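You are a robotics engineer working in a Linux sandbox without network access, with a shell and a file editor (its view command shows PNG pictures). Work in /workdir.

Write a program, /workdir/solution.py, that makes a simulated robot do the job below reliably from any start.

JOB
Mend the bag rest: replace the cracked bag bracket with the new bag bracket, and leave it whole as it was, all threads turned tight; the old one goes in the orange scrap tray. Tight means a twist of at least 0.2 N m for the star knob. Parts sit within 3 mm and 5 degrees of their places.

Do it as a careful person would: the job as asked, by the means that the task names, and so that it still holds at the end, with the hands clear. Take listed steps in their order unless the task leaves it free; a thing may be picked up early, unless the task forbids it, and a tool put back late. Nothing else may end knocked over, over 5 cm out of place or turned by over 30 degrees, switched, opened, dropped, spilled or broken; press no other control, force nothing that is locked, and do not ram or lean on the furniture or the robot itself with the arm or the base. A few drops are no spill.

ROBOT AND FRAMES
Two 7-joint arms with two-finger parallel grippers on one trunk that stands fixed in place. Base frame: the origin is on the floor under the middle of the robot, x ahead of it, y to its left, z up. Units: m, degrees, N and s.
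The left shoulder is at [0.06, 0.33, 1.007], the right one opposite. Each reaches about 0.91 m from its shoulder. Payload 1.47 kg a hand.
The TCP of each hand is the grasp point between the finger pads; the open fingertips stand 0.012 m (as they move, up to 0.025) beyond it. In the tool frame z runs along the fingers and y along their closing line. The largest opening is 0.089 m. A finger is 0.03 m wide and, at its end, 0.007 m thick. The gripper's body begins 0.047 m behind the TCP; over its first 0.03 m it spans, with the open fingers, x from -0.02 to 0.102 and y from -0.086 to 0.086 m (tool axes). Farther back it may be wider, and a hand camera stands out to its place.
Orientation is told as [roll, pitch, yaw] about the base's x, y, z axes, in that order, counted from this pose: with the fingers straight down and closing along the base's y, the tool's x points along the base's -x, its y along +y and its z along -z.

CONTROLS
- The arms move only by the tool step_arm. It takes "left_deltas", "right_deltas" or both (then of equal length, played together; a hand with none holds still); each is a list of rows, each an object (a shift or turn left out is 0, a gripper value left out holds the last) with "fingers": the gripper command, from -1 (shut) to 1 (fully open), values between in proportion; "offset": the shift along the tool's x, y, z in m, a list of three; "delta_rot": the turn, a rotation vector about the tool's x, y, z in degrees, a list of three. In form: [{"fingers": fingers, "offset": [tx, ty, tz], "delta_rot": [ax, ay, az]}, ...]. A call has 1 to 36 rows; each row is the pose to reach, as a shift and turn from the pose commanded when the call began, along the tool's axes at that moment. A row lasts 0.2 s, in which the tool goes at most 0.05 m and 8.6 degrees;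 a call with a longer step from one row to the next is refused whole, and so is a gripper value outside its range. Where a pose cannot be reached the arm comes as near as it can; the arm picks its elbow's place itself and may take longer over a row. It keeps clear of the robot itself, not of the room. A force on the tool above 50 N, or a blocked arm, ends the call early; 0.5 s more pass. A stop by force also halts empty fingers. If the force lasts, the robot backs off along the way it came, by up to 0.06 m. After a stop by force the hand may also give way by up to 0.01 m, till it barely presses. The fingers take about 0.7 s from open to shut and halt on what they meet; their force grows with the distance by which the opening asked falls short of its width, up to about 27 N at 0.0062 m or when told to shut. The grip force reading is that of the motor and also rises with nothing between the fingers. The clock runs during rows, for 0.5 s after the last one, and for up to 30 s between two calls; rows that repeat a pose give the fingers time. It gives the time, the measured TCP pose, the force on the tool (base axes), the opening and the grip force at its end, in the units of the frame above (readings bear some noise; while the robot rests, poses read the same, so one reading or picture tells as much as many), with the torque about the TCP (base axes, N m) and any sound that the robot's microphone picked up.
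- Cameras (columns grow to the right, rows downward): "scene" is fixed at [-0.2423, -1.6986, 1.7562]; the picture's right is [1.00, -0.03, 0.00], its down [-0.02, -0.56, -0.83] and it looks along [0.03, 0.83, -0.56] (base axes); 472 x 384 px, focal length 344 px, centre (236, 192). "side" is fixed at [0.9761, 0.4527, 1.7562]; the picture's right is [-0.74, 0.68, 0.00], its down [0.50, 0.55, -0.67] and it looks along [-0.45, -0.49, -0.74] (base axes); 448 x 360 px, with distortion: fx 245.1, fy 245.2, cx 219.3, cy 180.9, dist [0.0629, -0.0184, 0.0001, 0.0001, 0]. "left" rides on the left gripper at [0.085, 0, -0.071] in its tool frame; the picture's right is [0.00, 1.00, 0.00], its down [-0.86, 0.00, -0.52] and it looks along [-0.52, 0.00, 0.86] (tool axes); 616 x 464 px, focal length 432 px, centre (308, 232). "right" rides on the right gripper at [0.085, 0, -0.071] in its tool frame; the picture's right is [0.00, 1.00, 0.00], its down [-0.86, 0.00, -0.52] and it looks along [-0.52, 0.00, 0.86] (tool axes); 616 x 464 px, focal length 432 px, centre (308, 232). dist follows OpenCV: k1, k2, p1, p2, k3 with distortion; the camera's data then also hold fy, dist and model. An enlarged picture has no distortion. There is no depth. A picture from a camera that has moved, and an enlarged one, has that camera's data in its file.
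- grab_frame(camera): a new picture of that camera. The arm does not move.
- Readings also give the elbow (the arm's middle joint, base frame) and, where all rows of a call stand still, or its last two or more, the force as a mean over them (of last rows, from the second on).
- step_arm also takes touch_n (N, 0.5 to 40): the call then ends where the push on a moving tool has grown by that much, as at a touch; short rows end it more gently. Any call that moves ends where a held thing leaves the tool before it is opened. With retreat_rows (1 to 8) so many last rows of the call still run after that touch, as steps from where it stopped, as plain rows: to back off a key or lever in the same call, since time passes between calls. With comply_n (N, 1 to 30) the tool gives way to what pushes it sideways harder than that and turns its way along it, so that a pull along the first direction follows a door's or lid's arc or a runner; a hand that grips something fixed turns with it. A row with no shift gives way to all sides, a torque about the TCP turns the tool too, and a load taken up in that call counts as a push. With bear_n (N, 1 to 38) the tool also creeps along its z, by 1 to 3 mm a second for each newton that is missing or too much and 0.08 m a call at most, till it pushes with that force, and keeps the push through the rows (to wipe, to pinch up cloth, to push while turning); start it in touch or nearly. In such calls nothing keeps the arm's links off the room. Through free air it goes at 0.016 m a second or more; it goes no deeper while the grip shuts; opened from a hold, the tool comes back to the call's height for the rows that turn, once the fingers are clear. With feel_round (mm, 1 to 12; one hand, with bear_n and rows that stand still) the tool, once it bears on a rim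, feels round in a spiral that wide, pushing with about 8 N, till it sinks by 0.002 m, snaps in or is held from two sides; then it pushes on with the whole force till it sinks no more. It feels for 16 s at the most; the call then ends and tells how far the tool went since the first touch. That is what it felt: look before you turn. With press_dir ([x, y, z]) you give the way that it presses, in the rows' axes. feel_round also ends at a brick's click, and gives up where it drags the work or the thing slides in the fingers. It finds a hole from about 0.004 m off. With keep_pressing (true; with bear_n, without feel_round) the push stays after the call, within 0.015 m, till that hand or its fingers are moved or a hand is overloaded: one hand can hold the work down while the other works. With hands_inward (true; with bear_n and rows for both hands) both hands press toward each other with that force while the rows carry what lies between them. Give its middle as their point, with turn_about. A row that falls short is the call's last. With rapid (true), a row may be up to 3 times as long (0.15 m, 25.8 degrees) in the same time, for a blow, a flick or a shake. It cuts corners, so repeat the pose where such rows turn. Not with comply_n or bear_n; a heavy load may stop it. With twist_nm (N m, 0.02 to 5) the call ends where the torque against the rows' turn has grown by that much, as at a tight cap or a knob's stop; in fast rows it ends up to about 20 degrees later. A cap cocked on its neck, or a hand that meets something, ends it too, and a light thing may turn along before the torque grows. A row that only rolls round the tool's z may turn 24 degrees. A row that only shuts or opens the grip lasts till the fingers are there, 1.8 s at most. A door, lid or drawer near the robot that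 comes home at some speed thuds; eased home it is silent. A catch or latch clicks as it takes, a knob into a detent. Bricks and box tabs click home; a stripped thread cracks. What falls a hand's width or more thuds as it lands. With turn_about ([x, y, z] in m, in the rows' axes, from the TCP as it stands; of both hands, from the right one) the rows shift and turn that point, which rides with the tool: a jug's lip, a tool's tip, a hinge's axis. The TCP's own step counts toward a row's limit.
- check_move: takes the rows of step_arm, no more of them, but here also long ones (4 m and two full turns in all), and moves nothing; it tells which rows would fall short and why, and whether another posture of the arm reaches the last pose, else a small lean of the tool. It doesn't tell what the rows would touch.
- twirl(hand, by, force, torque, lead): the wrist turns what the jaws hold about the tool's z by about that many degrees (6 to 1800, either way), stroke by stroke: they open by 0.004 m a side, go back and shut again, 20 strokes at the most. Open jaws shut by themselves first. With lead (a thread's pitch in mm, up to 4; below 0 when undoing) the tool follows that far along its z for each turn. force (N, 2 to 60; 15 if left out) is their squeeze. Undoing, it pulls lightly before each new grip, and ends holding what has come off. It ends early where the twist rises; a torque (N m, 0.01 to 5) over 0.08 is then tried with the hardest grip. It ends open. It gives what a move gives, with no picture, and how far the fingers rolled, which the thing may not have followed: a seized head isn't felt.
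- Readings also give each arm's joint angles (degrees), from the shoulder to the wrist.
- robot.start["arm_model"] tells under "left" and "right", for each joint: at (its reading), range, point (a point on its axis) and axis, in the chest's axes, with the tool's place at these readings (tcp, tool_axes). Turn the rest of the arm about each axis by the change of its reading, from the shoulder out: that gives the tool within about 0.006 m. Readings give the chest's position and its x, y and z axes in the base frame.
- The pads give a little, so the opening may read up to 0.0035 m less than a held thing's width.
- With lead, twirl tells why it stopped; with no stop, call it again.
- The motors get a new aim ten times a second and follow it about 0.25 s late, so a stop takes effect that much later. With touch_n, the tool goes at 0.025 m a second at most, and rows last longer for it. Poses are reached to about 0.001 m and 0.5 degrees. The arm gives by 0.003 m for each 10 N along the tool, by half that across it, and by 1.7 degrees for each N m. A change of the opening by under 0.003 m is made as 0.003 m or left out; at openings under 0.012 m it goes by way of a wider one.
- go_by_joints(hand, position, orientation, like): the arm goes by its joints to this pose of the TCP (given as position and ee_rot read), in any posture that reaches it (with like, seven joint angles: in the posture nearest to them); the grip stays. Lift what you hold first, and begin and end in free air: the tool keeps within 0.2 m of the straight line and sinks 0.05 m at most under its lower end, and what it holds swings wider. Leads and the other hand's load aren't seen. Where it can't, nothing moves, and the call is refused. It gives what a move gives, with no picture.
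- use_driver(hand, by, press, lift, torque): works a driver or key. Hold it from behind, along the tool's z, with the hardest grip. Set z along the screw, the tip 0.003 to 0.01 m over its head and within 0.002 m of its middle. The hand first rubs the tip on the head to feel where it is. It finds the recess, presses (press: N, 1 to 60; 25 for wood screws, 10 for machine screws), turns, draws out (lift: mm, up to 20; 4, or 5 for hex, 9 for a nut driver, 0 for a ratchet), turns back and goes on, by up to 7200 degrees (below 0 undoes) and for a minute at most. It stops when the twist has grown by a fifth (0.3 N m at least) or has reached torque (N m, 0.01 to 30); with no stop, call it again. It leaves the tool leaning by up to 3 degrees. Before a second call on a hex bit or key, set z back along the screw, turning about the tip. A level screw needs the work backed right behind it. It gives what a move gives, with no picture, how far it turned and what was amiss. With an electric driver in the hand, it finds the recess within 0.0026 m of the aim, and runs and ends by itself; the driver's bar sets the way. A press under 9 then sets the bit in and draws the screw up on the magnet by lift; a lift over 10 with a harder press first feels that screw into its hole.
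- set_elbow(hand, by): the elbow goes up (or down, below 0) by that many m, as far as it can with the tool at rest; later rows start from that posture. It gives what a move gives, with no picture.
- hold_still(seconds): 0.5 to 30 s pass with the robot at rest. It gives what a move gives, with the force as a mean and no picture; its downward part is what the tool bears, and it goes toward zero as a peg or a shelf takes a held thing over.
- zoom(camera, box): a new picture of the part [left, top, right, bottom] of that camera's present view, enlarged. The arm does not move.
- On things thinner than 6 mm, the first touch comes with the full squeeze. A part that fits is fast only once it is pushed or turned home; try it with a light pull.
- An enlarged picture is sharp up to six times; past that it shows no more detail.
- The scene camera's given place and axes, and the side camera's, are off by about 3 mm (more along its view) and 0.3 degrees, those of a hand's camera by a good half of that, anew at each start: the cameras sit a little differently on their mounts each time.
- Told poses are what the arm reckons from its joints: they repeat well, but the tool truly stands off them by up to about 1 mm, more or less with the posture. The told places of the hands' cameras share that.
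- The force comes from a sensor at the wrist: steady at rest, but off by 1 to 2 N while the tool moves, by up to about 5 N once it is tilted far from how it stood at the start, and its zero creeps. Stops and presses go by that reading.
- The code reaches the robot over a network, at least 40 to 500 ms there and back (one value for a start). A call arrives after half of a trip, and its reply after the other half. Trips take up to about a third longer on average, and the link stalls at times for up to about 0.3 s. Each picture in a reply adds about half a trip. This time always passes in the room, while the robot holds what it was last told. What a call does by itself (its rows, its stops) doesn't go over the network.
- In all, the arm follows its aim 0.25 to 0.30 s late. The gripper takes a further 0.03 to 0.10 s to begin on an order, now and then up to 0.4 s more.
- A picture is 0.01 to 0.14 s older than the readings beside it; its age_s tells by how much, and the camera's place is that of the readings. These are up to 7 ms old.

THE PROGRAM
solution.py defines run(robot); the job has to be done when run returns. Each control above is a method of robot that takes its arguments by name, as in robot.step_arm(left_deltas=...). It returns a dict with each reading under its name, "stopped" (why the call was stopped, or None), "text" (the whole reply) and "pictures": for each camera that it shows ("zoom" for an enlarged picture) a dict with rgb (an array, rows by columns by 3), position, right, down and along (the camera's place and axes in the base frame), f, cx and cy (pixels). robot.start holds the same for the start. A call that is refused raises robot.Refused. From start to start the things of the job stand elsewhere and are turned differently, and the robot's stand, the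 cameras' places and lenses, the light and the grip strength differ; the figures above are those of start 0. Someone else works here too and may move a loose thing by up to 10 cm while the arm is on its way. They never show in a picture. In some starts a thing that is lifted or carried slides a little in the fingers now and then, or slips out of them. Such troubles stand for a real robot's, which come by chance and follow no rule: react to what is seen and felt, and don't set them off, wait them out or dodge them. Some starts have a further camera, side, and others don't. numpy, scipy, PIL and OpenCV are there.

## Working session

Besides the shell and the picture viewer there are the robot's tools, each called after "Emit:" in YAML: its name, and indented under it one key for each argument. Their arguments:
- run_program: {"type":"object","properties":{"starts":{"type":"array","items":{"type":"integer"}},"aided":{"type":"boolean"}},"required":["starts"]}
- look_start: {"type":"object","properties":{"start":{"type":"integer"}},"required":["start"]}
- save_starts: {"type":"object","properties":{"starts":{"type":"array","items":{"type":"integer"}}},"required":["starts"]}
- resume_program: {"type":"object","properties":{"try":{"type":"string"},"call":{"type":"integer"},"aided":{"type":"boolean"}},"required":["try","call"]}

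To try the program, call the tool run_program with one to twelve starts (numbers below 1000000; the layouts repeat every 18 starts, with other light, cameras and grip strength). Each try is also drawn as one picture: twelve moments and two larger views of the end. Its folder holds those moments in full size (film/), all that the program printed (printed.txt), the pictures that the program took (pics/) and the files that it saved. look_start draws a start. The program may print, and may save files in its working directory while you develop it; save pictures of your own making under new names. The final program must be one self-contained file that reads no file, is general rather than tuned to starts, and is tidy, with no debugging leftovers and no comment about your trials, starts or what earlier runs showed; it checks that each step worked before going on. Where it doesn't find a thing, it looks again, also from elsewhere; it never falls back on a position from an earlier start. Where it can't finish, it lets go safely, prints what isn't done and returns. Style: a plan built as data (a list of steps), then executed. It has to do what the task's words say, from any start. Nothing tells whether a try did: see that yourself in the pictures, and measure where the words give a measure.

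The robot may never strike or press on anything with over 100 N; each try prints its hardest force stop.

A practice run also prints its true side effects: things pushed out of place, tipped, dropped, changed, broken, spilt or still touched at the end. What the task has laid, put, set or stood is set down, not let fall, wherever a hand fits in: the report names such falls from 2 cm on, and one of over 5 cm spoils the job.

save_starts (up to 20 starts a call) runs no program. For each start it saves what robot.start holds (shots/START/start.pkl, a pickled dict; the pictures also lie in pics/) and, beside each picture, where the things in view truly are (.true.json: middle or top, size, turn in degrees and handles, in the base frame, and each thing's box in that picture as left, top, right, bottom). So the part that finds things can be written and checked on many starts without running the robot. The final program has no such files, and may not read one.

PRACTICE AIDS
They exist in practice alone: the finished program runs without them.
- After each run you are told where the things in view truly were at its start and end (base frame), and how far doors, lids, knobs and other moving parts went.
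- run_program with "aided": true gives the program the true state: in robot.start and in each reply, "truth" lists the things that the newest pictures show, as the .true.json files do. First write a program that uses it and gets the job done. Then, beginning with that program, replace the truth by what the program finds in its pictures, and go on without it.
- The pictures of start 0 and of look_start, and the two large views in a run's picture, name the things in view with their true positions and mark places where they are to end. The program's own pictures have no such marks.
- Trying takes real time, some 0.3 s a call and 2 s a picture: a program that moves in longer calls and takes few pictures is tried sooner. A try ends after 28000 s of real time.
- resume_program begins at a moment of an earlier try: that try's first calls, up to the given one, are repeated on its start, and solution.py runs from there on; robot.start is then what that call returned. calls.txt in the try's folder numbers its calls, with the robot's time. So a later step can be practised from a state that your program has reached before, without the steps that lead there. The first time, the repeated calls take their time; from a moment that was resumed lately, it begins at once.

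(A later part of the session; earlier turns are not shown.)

```bash
cd /workdir && cat src/a_head.py src/b_parts.py src/c_vision.py
```

```text
"""Mend the bag rest: swap the cracked bag bracket for the new one.

The job is the list PLAN at the end of this file. Each step looks for its part with a hand
camera, moves it, and checks the result by sight, grip width, height or torque. A step that
goes wrong is begun again from what the cameras show. Units: m, degrees, N.
"""
import contextlib
import functools
import itertools
from dataclasses import dataclass

import cv2
import numpy as np
from scipy import ndimage
from scipy.optimize import least_squares
from scipy.spatial.transform import Rotation

# The bag rest. Heights are above the bench.
STUD_PITCH = 0.068
STUD_TOP = 0.080
BRACKET_SEAT, PLATE_SEAT, KNOB_SEAT = 0.042, 0.058, 0.066
THREAD_LEAD, THREAD_LENGTH = 0.001, 0.006
TIGHT, TIGHT_AIM = 0.2, 0.3
TRAY_FLOOR = 0.004

# The robot.
SHOULDER = (0.06, 0.33, 1.007)
ARM_LENGTH, WRIST_BACK, WRIST_ASIDE = 0.649, 0.247, 0.076
ROLL_RANGE = (27.0, 337.0)      # the tool's yaw, counted from the arm's own bearing
ELBOW_UP = (20, -10, -10, 115, 0, 78)   # the first six joints, with the hand drawn in
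FULL_OPEN = 0.089
FINGER_HALF = 0.015
FINGER_ROOM = 0.010             # left on each side of a part as the fingers come down round it
SIDE_GIVE = 0.00015             # m for each N across the tool
MAX_LEAN = 55                   # of the tool, to stand a toppled part up again
STILL = (0, 0, 0)

# Places for the hands, with y counted toward each hand's own side.
HOME = (0.42, 0.35, 1.05)
LOOKOUTS = ((0.545, 0.17, 1.11), (0.62, 0.24, 1.07), (0.46, 0.17, 1.13), (0.55, 0.36, 1.11))
TRIES, STROKES = 6, 12


class Mishap(Exception):
    """Something did not go as planned; the step may be tried again."""


# ---------------------------------------------------------------- frames

def frame(position=(0, 0, 0), yaw=0.0, pitch=0.0, roll=0.0):
    """A 4 x 4 pose from a position and turns about the x, y and z axes, in that order."""
    pose = np.eye(4)
    pose[:3, :3] = Rotation.from_euler("xyz", [roll, pitch, yaw], degrees=True).as_matrix()
    pose[:3, 3] = position
    return pose


FINGERS_DOWN = np.diag([-1.0, 1.0, -1.0, 1.0])
inverse = np.linalg.inv


def raised(pose, height):
    return frame((0, 0, height)) @ pose


def placed(pose, points):
    """Points of a part's own frame in the frame that its pose is given in."""
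    return np.asarray(points, float) @ pose[:3, :3].T + pose[:3, 3]


def nudged(pose, changes):
    """The pose after each change: a shift and a rotation vector in its own axes."""
    changes = np.atleast_2d(changes)
    steps = np.tile(np.eye(4), (len(changes), 1, 1))
    steps[:, :3, 3] = changes[:, :3]
    steps[:, :3, :3] = Rotation.from_rotvec(changes[:, 3:], degrees=True).as_matrix()
    return pose @ steps


def change(start, end):
    """The shift and the rotation vector, in a pose's own axes, that lead to another pose."""
    step = inverse(start) @ end
    return np.append(step[:3, 3], Rotation.from_matrix(step[:3, :3]).as_rotvec(degrees=True))


def heading(pose):
    return np.degrees(np.arctan2(pose[1, 0], pose[0, 0]))


def angles(tool):
    """A tool pose's roll, pitch and yaw, as the robot tells them."""
    return Rotation.from_matrix((tool @ FINGERS_DOWN)[:3, :3]).as_euler("xyz", degrees=True)


def tilt(pose):
    return np.degrees(np.arccos(np.clip(pose[2, 2], -1, 1)))


def apart(one, other):
    return np.linalg.norm(one[:3, 3] - other[:3, 3])


def wrapped(angle, period=360.0):
    return (angle + period / 2) % period - period / 2


def grid(*axes):
    return np.stack(np.meshgrid(*axes, indexing="ij"), -1).reshape(-1, len(axes))


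def span(low, high, step):
    return np.linspace(low, high, max(2, int(np.ceil((high - low) / step)) + 1))


def ring(radius, height, count):
    angles = np.arange(count) * 2 * np.pi / count
    return np.stack([radius * np.cos(angles), radius * np.sin(angles), np.full(count, height)], 1)


# ---------------------------------------------------------------- shapes

class Edges:
    """A part's edges as short segments, each with its two faces' normals and a weight."""

    def __init__(self, channel):
        self.channel = channel
        self.ends, self.normals = np.zeros((2, 0, 2, 3), np.float32)
        self.outline, self.inner = np.zeros((2, 0), np.float32)

    def add(self, start, end, normals, outline, inner, step=1.0):
        """An edge weighs `outline` where one of its faces is seen and `inner` where both are."""
        count = max(1, round(np.linalg.norm(np.subtract(end, start)) / step))
        points = np.linspace(start, end, count + 1, dtype=np.float32)
        self.ends = np.concatenate([self.ends, np.stack([points[:-1], points[1:]], 1)])
        self.normals = np.concatenate([self.normals, np.tile(np.float32(normals), (count, 1, 1))])
        self.outline = np.append(self.outline, np.full(count, outline, np.float32))
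        self.inner = np.append(self.inner, np.full(count, inner, np.float32))

    def add_hole(self, centre, radius, facing=1, count=8):
        rim = centre + ring(radius * (1 + 3.3 / count ** 2), 0, count)
        for start, end in zip(rim, np.roll(rim, -1, 0)):
            self.add(start, end, [(0, 0, facing)] * 2, 1, 1)


class Prism:
    """A part with one side profile all across its width. Its origin is the middle of its foot."""

    turns, sure_match = (0, 180), 0.42

    def __init__(self, half_profile, width, step=1.0, channel="grey", inner=0.5, holes=False):
        half = np.array(half_profile, float)
        profile = np.concatenate([half, half[::-1] * (-1, 1)])
        self.length, self.width, self.height = 2 * half[:, 0].max(), width, half[:, 1].max()
        self.middle_height = half[-1, 1]
        following = np.roll(profile, -1, 0)
        run = following - profile
        normals = np.stack([run[:, 1], 0 * run[:, 0], -run[:, 0]], 1)
        self.edges, points = Edges(channel), []
        for k, ((x0, z0), (x1, z1)) in enumerate(zip(profile, following)):
            for y in (-width / 2, width / 2):
                self.edges.add((x0, y, z0), (x1, y, z1), [normals[k], (0, y, 0)], 1, inner, step)
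            self.edges.add((x0, -width / 2, z0), (x0, width / 2, z0),
                           [normals[k - 1], normals[k]], 1.5, inner, step)
            for share, y in grid(span(0, 1, 0.004 / np.hypot(*run[k])), span(-width / 2, width / 2, 0.004)):
                points.append((x0 + share * (x1 - x0), y, z0 + share * (z1 - z0)))
        self.points = np.array(points)
        for x in (-STUD_PITCH / 2, STUD_PITCH / 2) if holes else ():
            self.edges.add_hole((x, 0, self.middle_height), 0.0039)
            self.edges.add_hole((x, 0, 0), 0.0039, -1)


class Knob:
    """The star knob: a round body with seven ribs and a hole through its middle."""

    turns, sure_match = tuple(range(0, 360, 30)), 0.55
    width, length, height, middle_height, ribs = 0.026, 0.026, 0.018, 0.018, 7

    def __init__(self):
        self.hull = np.concatenate([ring(0.0115, 0, 21), ring(0.0132, self.height, 21)] + [
            placed(frame(yaw=aside), ring(radius - 0.00005 * abs(aside), height, self.ribs))
            for aside in (-6, 0, 6) for radius, height in ((0.0141, 0.004), (0.0147, 0.0167))])
        self.points = np.concatenate([ring(r, z, 16) for r in (0, 0.005, 0.0095, 0.014) for z in (0, self.height)])
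        self.hole, self.foot, self.edges = Edges("gold"), Edges("grey"), Edges("gold")
        self.foot.add_hole((0, 0, 0), 0.010, -1, count=24)
        self.hole.add_hole((0, 0, self.height), 0.003, count=12)
        self.edges.add_hole((0, 0, self.height), 0.003)
        self.edges.add_hole((0, 0, 0), 0.003, -1)
        profile = np.array([(0, 0, 0), (0.0102, 0, 0), (0.0139, 0, 0.004), (0.0145, 0, 0.0167),
                            (0.0127, 0, self.height), (0, 0, self.height)])
        normals = np.cross((0, 1, 0), np.diff(profile, axis=0))
        for yaw, k in itertools.product(range(0, 360, 24), range(1, 5)):
            left, middle, right = (frame(yaw=yaw + aside) for aside in (-12, 0, 12))
            self.edges.add(placed(left, profile[k]), placed(right, profile[k]),
                           placed(middle, normals[k - 1:k + 1]), 1, k in (1, 4))
            if k < 3:
                self.edges.add(*placed(middle, profile[k:k + 2]),
                               [placed(left, normals[k]), placed(right, normals[k])], 1, 0, 0.006)


BRACKET = Prism([(0.0675, 0), (0.0907, 0.0125), (0.0975, 0.023), (0.104, 0.047), (0.0945, 0.0497),
                 (0.0855, 0.0264), (0.0672, 0.016)], 0.036, 0.018, "light", holes=True)
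PLATE = Prism([(0.052, 0), (0.052, 0.008)], 0.024, 0.012, holes=True)
TRAY = Prism([(0.123, 0), (0.125, 0.030)], 0.100, 0.025, "orange", inner=0)
TRAY.points[(abs(TRAY.points[:, :2]) < (0.121, 0.047)).all(1), 2] = TRAY_FLOOR
REST_BAR = Prism([(0.113, 0), (0.113, BRACKET_SEAT)], 0.034)
REST_FOOT = Prism([(0.078, 0), (0.078, 0.011)], 0.096)
KNOB = Knob()


def middle(part, pose):
    return placed(pose, (0, 0, part.middle_height / 2))


def turned_over(part, pose):
    return pose @ frame((0, 0, part.middle_height), roll=180)


def covers(part, pose, points):
    """Which points lie over or under a part."""
    return (abs(placed(inverse(pose), points)[..., :2]) < (part.length / 2, part.width / 2)).all(-1)


def fingertip(width):
    """How far the fingertips stand beyond the TCP at an opening."""
    return np.interp(width, (0, 0.026, 0.045, 0.06, FULL_OPEN), (0.0258, 0.0264, 0.0252, 0.0225, 0.0137))


def hand_points(width):
    """Points on the underside of the hand, in the tool frame."""
    half, across = width / 2, (-FINGER_HALF, 0, FINGER_HALF)
    finger = [(x, side * (half + y), z) for x in across for side in (-1, 1) for y, z in (
        (0, fingertip(width)), (0.007, fingertip(width)), (0.017, 0.008), (0.028, -0.02),
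        (0.04, -0.035), (0.05, -0.047))]
    return np.concatenate([
        finger,
        grid(span(-0.028, 0.028, 0.014), span(-0.052, 0.052, 0.014), [-0.047]),
        grid(span(0.042, 0.11, 0.014), span(-0.02, 0.02, 0.014), [-0.06]),
        grid((-0.06, -0.044), span(-0.03, 0.03, 0.015), [-0.082]),
        ring(0.055, -0.13, 16)])


def grip_pose(part, pitch=0, offset=0.0, lean=0):
    """The tool's pose in a part's frame: pitched and shifted along the part, leaning across it."""
    slope = np.radians(pitch)
    height = (0.22 * part.middle_height + fingertip(part.width) * np.cos(slope)
              + FINGER_HALF * abs(np.sin(slope)))
    lift = (part.width / 2 + FINGER_ROOM + 0.005) * abs(np.sin(np.radians(lean)))
    return frame((0, 0, lift), roll=lean) @ frame((offset, 0, height), pitch=pitch) @ FINGERS_DOWN


def level_grips(part, may_lean):
    """Grips for a part that stands upright: (cost, the tool's pose in the part's frame)."""
    for turn, pitch, shift, lean in itertools.product(
            part.turns, (0, 10, -10, 20, 30), (0, 0.07, -0.07, 0.14, -0.14, 0.22, -0.22)[:1 if part is KNOB else None],
            (0, 4, -4, 7, -7, 10, -10) if may_lean else (0,)):
        yield (abs(pitch) / 14 + 15 * abs(shift) + abs(lean) / 2,
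               frame(yaw=turn) @ grip_pose(part, pitch, shift * part.length, lean))


def askew_grips(part, pose):
    """Grips for a part that lies any way: (cost, the tool's pose in the part's frame)."""
    if part is KNOB:
        ways = grid(range(0, 360, 15), [0], range(-15, 165, 15), [0])
    else:
        ways = grid(part.turns, (0, 90, 180, 270), range(-45, 60, 15), np.arange(-2, 3) * 0.1 * part.length)
    for yaw, roll, pitch, offset in ways:
        side = frame((offset, 0, part.middle_height / 2), yaw, 0, roll) @ frame(pitch=pitch)
        slope = tilt(pose @ side)
        if slope < 48:
            grip = side @ FINGERS_DOWN
            reach = fingertip(gripped_width(part, inverse(grip))) + FINGER_HALF * np.sin(np.radians(slope)) / 2
            for cost, depth in ((0, 0.003), (0.4, -0.001)):
                yield cost + slope / 25 + 15 * abs(offset) + abs(pitch) / 50, grip @ frame((0, 0, depth - reach))


def gripped_width(part, held):
    """The opening of the fingers on a part that has a pose in the tool frame."""
    return part.middle_height if abs(held[1, 2]) > 0.7 else part.width


def slant(part, held, lean):
    """The pose nearest to upright in which a held part can meet the ground, the tool leaning no more than so far."""
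    along = held[2, :3] * (part is KNOB, 1, 1) + (0, 1e-6, 0)
    axis = np.cross(along, (0, 0, -1))
    excess = max(0, np.degrees(np.arctan2(np.linalg.norm(axis), -along[2])) - lean)
    pose = nudged(np.eye(4), [0, 0, 0, *(excess * axis / np.linalg.norm(axis))])[0]
    return frame(-middle(part, pose) * (1, 1, 0) - (0, 0, placed(pose, part.points)[:, 2].min())) @ pose


# ---------------------------------------------------------------- seeing

class View:
    """One picture of a hand camera, with the places that the hand itself hides."""

    def __init__(self, picture, tool, width, camera_error):
        self.raw = np.asarray(picture["rgb"], np.uint8)
        self.focal, self.centre = picture["f"], np.array([picture["cx"], picture["cy"]])
        self.told = np.eye(4)
        self.told[:3] = np.column_stack([picture[k] for k in ("right", "down", "along", "position")])
        self.camera, self.channels = self.told, {}
        self.clear = np.ones(self.raw.shape[:2], np.uint8)
        self.clear[:3], self.clear[-3:], self.clear[:, :3], self.clear[:, -3:] = 0, 0, 0, 0
        for side in (-1, 1):
            finger = [(x, side * (width / 2 + y), fingertip(width) - back) for x in (-0.0155, 0.0155)
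                      for y, back in ((-0.001, 0), (0.009, 0), (0.016, 0.017), (0.03, 0.05), (-0.001, 0.06))]
            self.hide(placed(tool, finger))
        self.correct(camera_error)

    def hide(self, points):
        self.clear &= 1 - self.silhouette(points)
        self.steps.cache_clear()

    def hide_part(self, part, pose):
        for x in span(-part.length / 2, part.length / 2, 0.01):
            points = placed(pose, part.points[abs(part.points[:, 0] - x) < 0.012] * (1, 1.1, 1))
            points = points[(points - self.camera[:3, 3]) @ self.camera[:3, 2] > 0.01]
            if len(points):
                self.hide(points)

    def correct(self, camera_error):
        self.camera = nudged(self.told, camera_error)[0]

    def project(self, points):
        local = (points - self.camera[:3, 3]) @ self.camera[:3, :3]
        return self.centre + self.focal * local[..., :2] / np.maximum(local[..., 2:], 1e-3)

    def cast(self, pixels, height):
        """Where the rays through pixels meet a level plane."""
        slopes = (np.asarray(pixels, float) - self.centre) / self.focal
        rays = slopes @ self.camera[:3, :2].T + self.camera[:3, 2]
        return self.camera[:3, 3] + rays * (height - self.camera[2, 3]) / np.minimum(rays[..., 2:], -1e-3)

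    def scale(self, point):
        """Pixels to the metre at a point."""
        return self.focal / max((point - self.camera[:3, 3]) @ self.camera[:3, 2], 0.02)

    def silhouette(self, points):
        mask = np.zeros(self.raw.shape[:2], np.uint8)
        corners = np.clip(self.project(points), -5000, 5000).round().astype(np.int32)
        return cv2.fillConvexPoly(mask, cv2.convexHull(corners), 1)

    def under(self, mask, points):
        """The mask's values where points show in the picture; 0 outside it."""
        u, v = np.moveaxis(self.project(points).round().astype(int), -1, 0)
        inside = (u >= 0) & (u < mask.shape[1]) & (v >= 0) & (v < mask.shape[0])
        return mask[v * inside, u * inside] * inside

    def channel(self, name):
        """The picture as one number a pixel: brightness, or how yellow or orange it is."""
        if not self.channels:
            rgb = cv2.GaussianBlur(self.raw.astype(np.float32), (0, 0), 0.7)
            spread = (rgb.max(2) - rgb.min(2)) / (rgb.max(2) + 1)
            neutral = rgb[(spread < 0.35) & (rgb.max(2) > 50) & (rgb.max(2) < 240)]
            if len(neutral) > 1000:
                cast = np.median(neutral / neutral.mean(1, keepdims=True), 0)
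                rgb = rgb / cast
            red, green, blue = np.moveaxis(rgb, 2, 0)
            hue = (green - blue) / np.maximum(red - blue, 1)
            vivid = np.clip(((red - blue) / (red + blue + 12) - 0.2) / 0.2, 0, 1)
            self.channels.update(
                grey=np.log(rgb.mean(2) + 8), light=np.log(np.maximum(red, rgb.mean(2)) + 8),
                spread=(rgb.max(2) - rgb.min(2)) / (rgb.max(2) + 10), gold=np.log(np.maximum(red - blue, 0) + 8),
                yellow=vivid * np.clip((0.29 - abs(hue - 0.74)) / 0.08, 0, 1),
                orange=vivid * np.clip((0.22 - abs(hue - 0.33)) / 0.08, 0, 1))
        return self.channels[name]

    def steps(self, name, blur):
        """The channel's gradient, scaled to the height of a step, and where it can be trusted."""
        dv, du = np.gradient(cv2.GaussianBlur(self.channel(name), (0, 0), blur) * np.float32(2.5 * blur))
        trusted = cv2.distanceTransform(self.clear, cv2.DIST_L2, 3) > blur
        return cv2.merge([du, dv, np.float32(trusted)])


def edge_sums(view, edges, poses, blur, samples):
    """For each pose: the weight of the edges that the picture bears out, that it could, and of all."""
    local = (inverse(view.camera) @ poses)[:, :3].astype(np.float32)
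    turns, places = local[..., :3].transpose(1, 0, 2), local[..., 3].T
    ends = turns @ edges.ends.transpose(1, 2, 0)[:, None] + places[..., None]
    pixels = ends[:, :2] * (np.float32(view.focal) / np.maximum(ends[:, 2:], 1e-3))
    start, run = pixels[0] + np.float32(view.centre)[:, None, None], pixels[1] - pixels[0]
    octaves = np.log2(max(1.0, blur * view.scale(poses[:, :3, 3].mean(0))))
    steps = view.steps(edges.channel, 2 ** (round(4 * octaves) / 4))
    du, dv, trusted = cv2.split(sum(cv2.remap(steps, *(start + (k + 0.5) / samples * run), cv2.INTER_LINEAR)
                                    for k in range(samples)) / samples)
    across, along = abs(du * run[1] - dv * run[0]), abs(du * run[0] + dv * run[1])
    contrast = np.maximum(across - along, 0) / (np.sqrt(run[0] ** 2 + run[1] ** 2) + 1e-6)
    eye = -(turns * places[..., None]).sum(0)
    one, other = eye @ edges.normals.transpose(1, 2, 0) > (edges.normals * edges.ends[:, :1]).sum(2).T[:, None]
    weight = (one ^ other) * edges.outline + (one & other) * edges.inner
    seen = weight * trusted ** 2
    return np.array([(seen * contrast / (contrast + 0.15)).sum(1), seen.sum(1), weight.sum(1)], float)


def edge_match(views, edges, poses, blur, samples=5):
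    """For each pose: how well the edges lie on those of the pictures, and the share in view."""
    found, seen, weight = sum(edge_sums(view, edges, poses, blur, samples) for view in views)
    return found / (seen + 1e-6), seen / (weight + 1e-6)


def merit(match, share):
    """A match counts for more, the more of the part it rests on."""
    return 0.2 + (match - 0.2) * np.sqrt(share)


def fit_edges(views, edges, pose, spread):
    """Refine a pose within the given spread. Returns it with its match and its share in view."""
    random, spread = np.random.default_rng(0), np.array(spread, float)
    best, scatter = np.zeros(6), np.eye(6)
    for share in (1, 0.5, 0.25, 0.12, 0.06):
        for _ in range(4):
            units = random.multivariate_normal(best, scatter, 200)
            units[0] = best
            worth = merit(*edge_match(views, edges, nudged(pose, units * spread), 0.4 * share * spread[:3].max()))
            elite = units[np.argsort(0.002 * (units ** 2 @ (spread > 0)) - worth)[:25]]
            steps, best = elite - best, elite[:8].mean(0)
            scatter = 0.3 * scatter + steps.T @ steps / len(steps) + np.eye(6) * (0.04 * share) ** 2
    pose = nudged(pose, best * spread)
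    match, share = edge_match(views, edges, pose, 0.0004)
    return pose[0], match[0], share[0]


def search_yaws(part):
    return np.arange(0, 180, 24 * part.width / part.length)


def search_edges(views, part, poses, spread, count):
    """The best of many rough poses of a part, refined, best first."""
    worth = np.concatenate([merit(*edge_match(views, part.edges, poses[k:k + 500], part.width / 12, 1))
                            for k in range(0, len(poses), 500)] + [[]])
    fits, places = [], poses @ (0, 0, part.middle_height / 2, 1)
    while len(fits) < count and worth.max(initial=0) > 0:
        best = worth.argmax()
        alike = poses[:, :3, 2] @ poses[best, :3, 2] > 0.7
        worth[alike & (np.linalg.norm(places - places[best], axis=1) < 0.42 * part.width)] = 0
        fits.append(fit_edges(views, part.edges, poses[best], spread))
    return sorted(fits, key=lambda fit: -merit(*fit[1:]))


def shows_crack(view, pose):
    """Whether a bracket has a crack, a thin pale line across one end of its top; None if unsure."""
    lines = []
    for end in (-1, 1):
        points = placed(pose, grid(end * span(0.048, 0.066, 0.0004), span(-0.012, 0.012, 0.002), [0.016]))
        if view.under(view.clear, points).mean() > 0.9:
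            grey = view.under(view.channel("grey"), points).reshape(-1, len(span(-0.012, 0.012, 0.002)))
            lines.append(np.median(ndimage.white_tophat(grey, (15, 1)).max(0)))
    if lines and max(lines) > 0.6:
        return True
    return False if len(lines) == 2 and max(lines) < 0.12 else None


def yellow_blobs(view):
    """The outlines of the yellow patches."""
    mask = cv2.morphologyEx((view.channel("yellow") > 0.5).astype(np.uint8), cv2.MORPH_OPEN, np.ones((3, 3)))
    mask = cv2.morphologyEx(mask, cv2.MORPH_CLOSE, np.ones((5, 5)))
    outlines = cv2.findContours(mask, cv2.RETR_EXTERNAL, cv2.CHAIN_APPROX_NONE)[0]
    return [outline[:, 0] for outline in outlines if cv2.contourArea(outline) > 120]


def patch_middle(outline):
    return (outline.min(0) + outline.max(0)) / 2


def fit_outline(view, outline, place):
    """Fit an upright knob near a place to a patch's outline. Returns its pose and the misfit in metres."""
    directions = ring(1, 0, 36)[:, :2].T
    reach = (outline @ directions).max(0) + 0.3

    def misfit(units, rib):
        pose = frame(place + (0.01 * units[0], 0.01 * units[1], 0), rib + 10 * units[2])
        model = (view.project(placed(pose, KNOB.hull)) @ directions).max(0)
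        return np.append((model - reach) / (0.0004 * view.scale(place)), units * (1, 1, 0.01))

    fits = [least_squares(misfit, np.zeros(3), args=(rib,), loss="soft_l1", max_nfev=15)
            for rib in np.arange(3) * 120 / KNOB.ribs]
    best = min(fits, key=lambda fit: fit.cost)
    return frame(place + best.x * (0.01, 0.01, 0)), 0.0004 * np.sqrt(np.mean(best.fun[:-3] ** 2))


def upright_knobs(view, height):
    """The poses of the knobs that stand with their feet at a height."""
    knobs = []
    for outline in yellow_blobs(view):
        place = view.cast(patch_middle(outline), height + 0.011) - (0, 0, 0.011)
        pose, misfit = fit_outline(view, outline, place)
        if misfit < 0.0012:
            pose, match, _ = fit_edges([view], KNOB.hole, pose, (0.0008, 0.0008, 0, 0, 0, 0))
            if match > 0.4:
                knobs.append(pose)
    return knobs


def right_way_up(views, part, pose):
    """The pose, or the part turned over in the same place if the pictures bear that out better."""
    both = np.array([pose, turned_over(part, pose)])
    if part is BRACKET:
        fits = [fit_edges(views, part.edges, pose, (0.003, 0.002, 0.002, 3, 2, 1)) for pose in both]
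        return max(fits, key=lambda fit: merit(*fit[1:]))[0]
    if part is PLATE:
        return both[np.argmax(both[:, 2, 2])]
    if abs(pose[2, 2]) > 0.7:
        found, seen, _ = sum(edge_sums(view, KNOB.foot, both, 0.0004, 5) for view in views)
        return both[np.argmax(found - 0.2 * seen)]
    return pose


def patch_size(view, outline, place):
    return np.sqrt(cv2.contourArea(cv2.convexHull(outline))) / view.scale(place)


def knob_patches(view, height):
    """The places of the yellow patches that could be knobs lying any way up at a height."""
    places = [(outline, view.cast(patch_middle(outline), height + 0.011)) for outline in yellow_blobs(view)]
    return [place for outline, place in places
            if view.under(view.clear, place) and 0.018 < patch_size(view, outline, place) < 0.032]


def sight_rest(view):
    """The rest's frame on the bench, from the nearest two knobs that show whole, a stud pitch apart."""
    eye, found = view.camera[:3, 3], []
    whole = [outline for outline in yellow_blobs(view) if view.clear[outline[:, 1], outline[:, 0]].all()]
    for pair in itertools.combinations(whole, 2):
        rays = view.cast([patch_middle(outline) for outline in pair], eye[2] - 1) - eye
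        middles = eye + rays * STUD_PITCH / np.linalg.norm(rays[0] - rays[1])
        if all(0.022 < patch_size(view, *patch) < 0.032 for patch in zip(pair, middles)):
            dx, dy, _ = middles[1] - middles[0]
            foot = middles.mean(0) - (0, 0, KNOB_SEAT + 0.011)
            found.append(frame(foot, np.degrees(np.arctan2(dy, dx)) % 180))
    return max(found, key=lambda pose: pose[2, 3], default=None)


def bare_bench(view, rest):
    """Which pixels show the bare bench top: smooth, grey, and reaching to before the rest."""
    grey, steps = view.channel("grey"), view.steps("grey", 1.5)
    smooth = (np.hypot(steps[..., 0], steps[..., 1]) < 0.07) & (view.channel("spread") < 0.14)
    smooth &= view.clear > 0
    level = np.percentile(grey[smooth], 70) if smooth.any() else np.inf
    labels, _ = ndimage.label(ndimage.binary_opening(smooth & (grey > level - 0.75), iterations=2))
    bench = np.zeros_like(smooth)
    for label in np.flatnonzero(np.bincount(labels.ravel())[1:] > 600) + 1:
        patch = labels == label
        nearest = view.cast(np.argwhere(patch)[::20, ::-1], rest[2, 3])[:, 0].min()
        if nearest < rest[0, 3] + 0.08 and np.percentile(grey[patch], 80) > level - 0.3:
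            bench |= patch
    return ndimage.binary_closing(bench, iterations=2)


def may_show(view, part):
    """Which pixels have a part's colour."""
    if part in (KNOB, TRAY):
        return view.channel("yellow" if part is KNOB else "orange") > 0.5
    return ndimage.binary_dilation(view.channel("spread") < 0.35, iterations=3) & (view.clear > 0)


def plausible(views, masks, part, poses):
    """The poses in which a part's middle line lies on the masks of its colour in all the pictures."""
    line = np.array([(share * part.length, 0, part.middle_height / 2, 1) for share in np.linspace(-0.3, 0.3, 6)])
    points = (poses[:, :3] @ line.T).transpose(0, 2, 1)
    shown = sum(view.under(mask, points).sum(1) for view, mask in zip(views, masks))
    in_view = sum(view.under(view.clear, points).sum(1) for view in views)
    return poses[shown > (0.6 if part is KNOB else 0.85) * np.maximum(in_view, len(line))]
```

```bash
cd /workdir && cat src/d_hand.py src/e_bench.py
```

```text
# ---------------------------------------------------------------- one arm

class Hand:
    """One arm with its gripper and camera. Poses are those of the TCP in the base frame."""

    def __init__(self, robot, side):
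        self.robot, self.side = robot, side
        self.sign = 1 if side == "left" else -1
        self.shoulder = np.array(SHOULDER) * (1, self.sign, 1)
        self.home = self.upright(np.multiply(HOME, (1, self.sign, 1)), 30)
        self.camera_error = np.zeros(6)
        self.rest = None                    # the rest's frame, as this arm has measured it
        self.load, self.held = None, None   # the thing in the fingers and its pose in the tool frame
        self.read(robot.start)
        self.aim = self.pose                # the pose last commanded, from which rows count

    def read(self, reply):
        roll, pitch, yaw = reply[f"{self.side}_ee_rot"]
        self.pose = frame(reply[f"{self.side}_position"], yaw, pitch, roll) @ FINGERS_DOWN
        self.force = np.array(reply[f"{self.side}_ft_force"])
        self.twist = reply[f"{self.side}_torque"][2]
        self.width = reply[f"{self.side}_gripper_width"]
        self.joints = reply[f"{self.side}_joint angles"]
        return reply.get("stopped")

    def view(self, picture):
        return View(picture, self.pose, self.width, self.camera_error)

    def look(self):
        return self.view(self.robot.grab_frame(camera=self.side)["pictures"][self.side])

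    # Reach

    def bearing(self, position):
        return np.degrees(np.arctan2(position[1] - self.shoulder[1], position[0] - self.shoulder[0]))

    def upright(self, position, roll):
        """The pose with the fingers straight down and the wrist at a point of its range."""
        return frame(position, self.bearing(position) + self.sign * roll) @ FINGERS_DOWN

    def roll_at(self, pose):
        return wrapped(self.sign * (heading(pose @ FINGERS_DOWN) - self.bearing(pose[:3, 3])) - 170) + 170

    def slack(self, pose):
        """How much farther the arm could stretch at a pose."""
        out, axis = pose[:3, 3] - self.shoulder, pose[:3, 2]
        along = out @ axis
        return ARM_LENGTH - np.hypot(along - WRIST_BACK, np.sqrt(out @ out - along ** 2) - WRIST_ASIDE)

    def within_reach(self, pose, slack=0.004):
        """The pose, drawn level toward the shoulder as far as is needed."""
        for _ in range(3):
            inward = (self.shoulder - pose[:3, 3]) * (1, 1, 0)
            pose = frame(inward / np.linalg.norm(inward) * max(0, slack - self.slack(pose))) @ pose
        return pose

    def way(self, start, goal, step):
        """Poses on the straight way to a goal, with the wrist staying inside its range."""
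        def coordinates(pose):
            roll, pitch, _ = angles(pose)
            return np.array([*pose[:3, 3], self.bearing(pose[:3, 3]) + self.sign * self.roll_at(pose), pitch, roll])

        first, last = coordinates(start), coordinates(goal)
        count = max(1, int(np.ceil(max(apart(start, goal) / step, np.linalg.norm((last - first)[3:]) / 7.2))))
        return [frame(c[:3], *c[3:]) @ FINGERS_DOWN for c in np.linspace(first, last, count + 1)[1:]]

    # Moves

    def play(self, rows, **options):
        """Play rows of (offset, turn, opening). Returns why they ended early, if they did."""
        deltas = []
        for offset, turn, width in rows:
            deltas.append({"offset": [float(v) for v in offset], "delta_rot": [float(v) for v in turn]})
            if width is not None:
                deltas[-1]["fingers"] = float(np.clip(2 * width / FULL_OPEN - 1, -1, 1))
        stopped = self.read(self.robot.step_arm(**{f"{self.side}_deltas": deltas}, **options))
        self.aim = nudged(self.aim, [*rows[-1][0], *rows[-1][1]])[0]
        if stopped or "bear_n" in options or apart(self.aim, self.pose) > 0.004:
            self.aim = self.pose
        elif np.linalg.norm(self.force[:2]) < 1.5:
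            self.aim = nudged(self.aim, 0.25 * change(self.aim, self.pose))[0]
        if self.load is not None and stopped:
            self.read(self.robot.hold_still(seconds=0.5))
        if self.load is not None and not self.grips(self.load.part, self.held):
            thing, self.load = self.load, None
            thing.pose, thing.fitted, thing.lost = self.pose @ self.held, False, True
            raise Mishap(f"the {thing.name} left the fingers")
        return stopped

    def follow(self, poses, width=None, **options):
        """Go through poses. With a touch asked for, returns whether one ended the way."""
        while poses:
            rows = []
            for pose in poses[:36]:
                rows.append((*np.split(change(self.aim, pose), 2), None if self.load else width))
                if np.linalg.norm(rows[-1][1]) > 165:
                    break
            stopped = self.play(rows, **options)
            if stopped and options:
                return True
            if stopped or apart(self.pose, poses[len(rows) - 1]) > 0.008:
                raise Mishap(f"the {self.side} hand did not arrive ({stopped or 'out of reach'})")
            poses = poses[len(rows):]
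        return False

    def move(self, goal, step=0.025, width=None):
        self.follow(self.way(self.aim, goal, step), width)

    def wrist_flipped(self):
        return self.joints[5] < 0 and self.load is None

    def raise_elbow(self):
        """Keep the elbow on top, the shoulder facing forward and the wrist bent down, far from the joints' ends."""
        if self.joints[1] < -10 or abs(self.joints[2]) > (60 if self.load else 40):
            self.read(self.robot.set_elbow(hand=self.side, by=0.3))
        if (abs(self.joints[2]) > 90 or self.wrist_flipped()) and self.pose[2, 3] > self.shoulder[2]:
            with contextlib.suppress(self.robot.Refused):
                self.read(self.robot.go_by_joints(
                    hand=self.side, position=self.aim[:3, 3].tolist(), orientation=angles(self.aim).tolist(),
                    like=[*ELBOW_UP, float(self.roll_at(self.aim) - 180)]))

    def settle(self, goal):
        """Go to a pose near by and take out what is left of the error."""
        for _ in range(3):
            if apart(self.pose, goal) > 0.0006 or self.pose[:3, 0] @ goal[:3, 0] < 0.9999:
                self.move(goal, 0.012)

    def feel(self, goal, step=0.002, force=3):
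        """Go slowly to a pose. Returns whether a touch ended the way."""
        return self.follow(self.way(self.aim, goal, step), touch_n=force)

    def open_to(self, width):
        self.load = None
        self.play([(STILL, STILL, width)])

    def grips(self, part, held=FINGERS_DOWN):
        return -0.004 < self.width - gripped_width(part, held) < 0.003

    def roll(self, angle, rise=0.0, width=None, start=None, **options):
        """Set the fingers, go to a start point, then turn the upright tool anticlockwise."""
        shift = np.zeros(3) if start is None else placed(inverse(self.aim), start)
        rows = [] if width is None else [(STILL, STILL, width)]
        rows += [] if start is None else [(shift, STILL, None)]
        rows += [(shift - (0, 0, rise * share), (0, 0, -angle * share), None)
                 for share in span(0, 1, 23.9 / max(abs(angle), 1))[1:]]
        return self.play(rows, **options)

    def feel_for_holes(self, radius):
        """Bear straight down on the load and feel round till it sinks."""
        down = self.pose[:3, :3].T @ (0, 0, -1)
        self.play([(STILL, STILL, None)] * 2, bear_n=6, feel_round=radius, press_dir=[float(v) for v in down])

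    def tool_for(self, pose):
        """The tool's pose that brings the load to a pose."""
        return pose @ inverse(self.held)

    def load_height(self):
        return (self.pose @ self.held)[2, 3]


# ---------------------------------------------------------------- the bench

@dataclass(eq=False)
class Thing:
    name: str
    part: object
    seat: np.ndarray = None     # its place in the rest's frame
    pose: np.ndarray = None     # where it was last known to be
    fitted: bool = False        # it is on the studs
    askew: bool = False         # it lies neither on the studs nor upright on the bench
    balks: tuple = ()           # the tool's poses that the fingers could not reach round it
    cracked: bool = False
    undone: float = 0.0         # how far a knob on its stud stands above its seat
    lost: bool = False          # it has to be looked for


class Bench:
    """A map of how high things stand on the bench round the rest."""

    CELL, UNSEEN = 0.005, 0.16

    def __init__(self, rest, things, views):
        self.rest, self.things, self.top = rest, things, rest[2, 3]
        self.corner = rest[:2, 3] - (0.4, 0.65)
        self.cells = self.corner + self.CELL * np.moveaxis(np.indices((150, 260)) + 0.5, 0, -1)
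        studs = [ring(0.003, STUD_TOP, 4) + (x, 0, 0) for x in (-STUD_PITCH / 2, STUD_PITCH / 2)]
        self.fixed = [placed(rest, points) for points in (REST_FOOT.points, REST_BAR.points, *studs)]
        known = self.fixed + [placed(thing.pose, thing.part.points) for thing in things]
        levels = np.arange(0, self.UNSEEN, 0.01)
        empty = np.zeros((*self.cells.shape[:2], len(levels) + 1), bool)
        empty[..., -1], fronts = True, []
        for view in views:
            bare = bare_bench(view, rest)
            if bare.any():
                fronts.append(np.percentile(view.cast(np.argwhere(bare)[::10, ::-1], self.top)[:, 0], 0.2))
            explained = np.max([view.silhouette(points) for points in known], 0)
            passed = bare | (cv2.dilate(explained, np.ones((15, 15))) & view.clear).astype(bool)
            for k, level in enumerate(levels):
                points = np.dstack([self.cells, np.full(self.cells.shape[:2], self.top + level)])
                empty[..., k] |= view.under(passed, points) > 0
        if not fronts:
            raise Mishap("no bare bench is to be seen")
        self.front = min(fronts)
        self.ground = ndimage.grey_opening(0.01 * empty.argmax(2), 2)
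        self.ground[self.cells[..., 0] < self.front + 0.015] = 0

    def index(self, points):
        index = np.clip((points[..., :2] - self.corner) // self.CELL, 0, np.subtract(self.ground.shape, 1))
        return tuple(np.moveaxis(index.astype(int), -1, 0))

    def was_bare(self, place):
        return place[0] > self.front and self.ground[self.index(place)] == 0

    def heights(self, *without, grow=0.0, clutter=True, studs=True):
        """The height of what stands on each cell, with all things grown sideways a little."""
        heights = self.ground * clutter
        things = [placed(t.pose, t.part.points) for t in self.things if t not in without]
        for points in things + self.fixed[:None if studs else 2]:
            np.maximum.at(heights, self.index(points), points[:, 2] - self.top)
        return ndimage.maximum_filter(heights, 2 * round(grow / self.CELL) + 1)

    def clearance(self, heights, points):
        return (points[:, 2] - self.top - heights[self.index(points)]).min()

    def lift(self, thing, pose):
        """How far a thing has to rise from a pose to be clear of what is round it."""
        heights = self.heights(thing, grow=0.005, clutter=False)
        return max(0.015, 0.006 - self.clearance(heights, placed(pose, thing.part.points)))

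    def resting_poses(self, part, places, heights):
        """For each side up and each turn: how a part would lie with its middle over some places."""
        cells = np.ravel_multi_index(self.index(places), heights.shape)
        for roll, yaw in itertools.product((0, 90) if part is PLATE else (0, 90, 180, 270), search_yaws(part)):
            side = frame(roll=roll) @ frame((0, 0, -part.middle_height / 2))
            slopes = np.array([frame(yaw=yaw, pitch=sign * pitch)
                               for pitch in (0, 5, 10, 15, 21, 28, 38) for sign in (1, -1)])[1:]
            points = placed(side, part.edges.ends[::2, 0]) * (1, 0.5, 1) @ slopes[:, :3, :3].transpose(0, 2, 1)
            offsets = np.round(points[..., :2] / self.CELL).astype(int) @ (heights.shape[1], 1)
            lifts = np.array([(heights.take(offset[:, None] + cells, mode="clip") - z[:, None]).max(0)
                              for offset, z in zip(offsets, points[..., 2])])
            lying = slopes[lifts.argmin(0)]
            lying[:, :3, 3] = places + np.outer(lifts.min(0), (0, 0, 1))
            yield lying @ side

    def room(self, thing):
        """How far each cell is from the bench's edge and from all things but one."""
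        free = (self.heights(thing) < 0.002) & (self.cells[..., 0] > self.front + 0.015)
        return ndimage.distance_transform_edt(free) * self.CELL

    def way_out(self, thing):
        """The short slide along the bench that leaves the most room round a thing."""
        room, outline = self.room(thing), placed(thing.pose, thing.part.points)
        shifts = np.concatenate([ring(length, 0, 24) for length in (0, 0.015, 0.03, 0.045)])
        gaps = np.array([room[self.index(outline + share * shifts[:, None])] for share in (0.5, 1)])
        worth = np.minimum(gaps, 0.025).mean((0, 2)) + np.minimum(gaps[1].min(1), 0.025)
        return shifts[np.argmax(worth - 0.05 * np.linalg.norm(shifts, axis=1))]

    def free_spots(self, thing, hand):
        """Poses for a thing on the bare bench that a hand reaches well, the best first."""
        part = thing.part
        room = self.room(thing) - part.width / 2
        places, ranked, spots = self.cells[::2, ::2].reshape(-1, 2), [], []
        for yaw in range(0, 180, 30) if part.length > part.width else (0,):
            middle_line = np.outer(np.linspace(-0.5, 0.5, 9) * (part.length - part.width), frame(yaw=yaw)[:2, 0])
            gaps = room[self.index(places[:, None] + middle_line)].min(1)
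            costs = (np.linalg.norm(places - self.rest[:2, 3], axis=1) + 10 * np.maximum(0, 0.038 - gaps)
                     + np.maximum(0, self.front + 0.09 - places[:, 0]))
            ranked += [(costs[k], tuple(places[k]), yaw) for k in np.flatnonzero(gaps > 0.02)]
        for _, place, yaw in sorted(ranked):
            if len(spots) < 20 and all(np.hypot(*np.subtract(place, p)) > 0.035 for p, y in spots if y == yaw):
                if hand.slack(frame((*place, self.top + 0.1)) @ FINGERS_DOWN) > 0.025:
                    spots.append((place, yaw))
        return [frame((*place, self.top), yaw) for place, yaw in spots]
```

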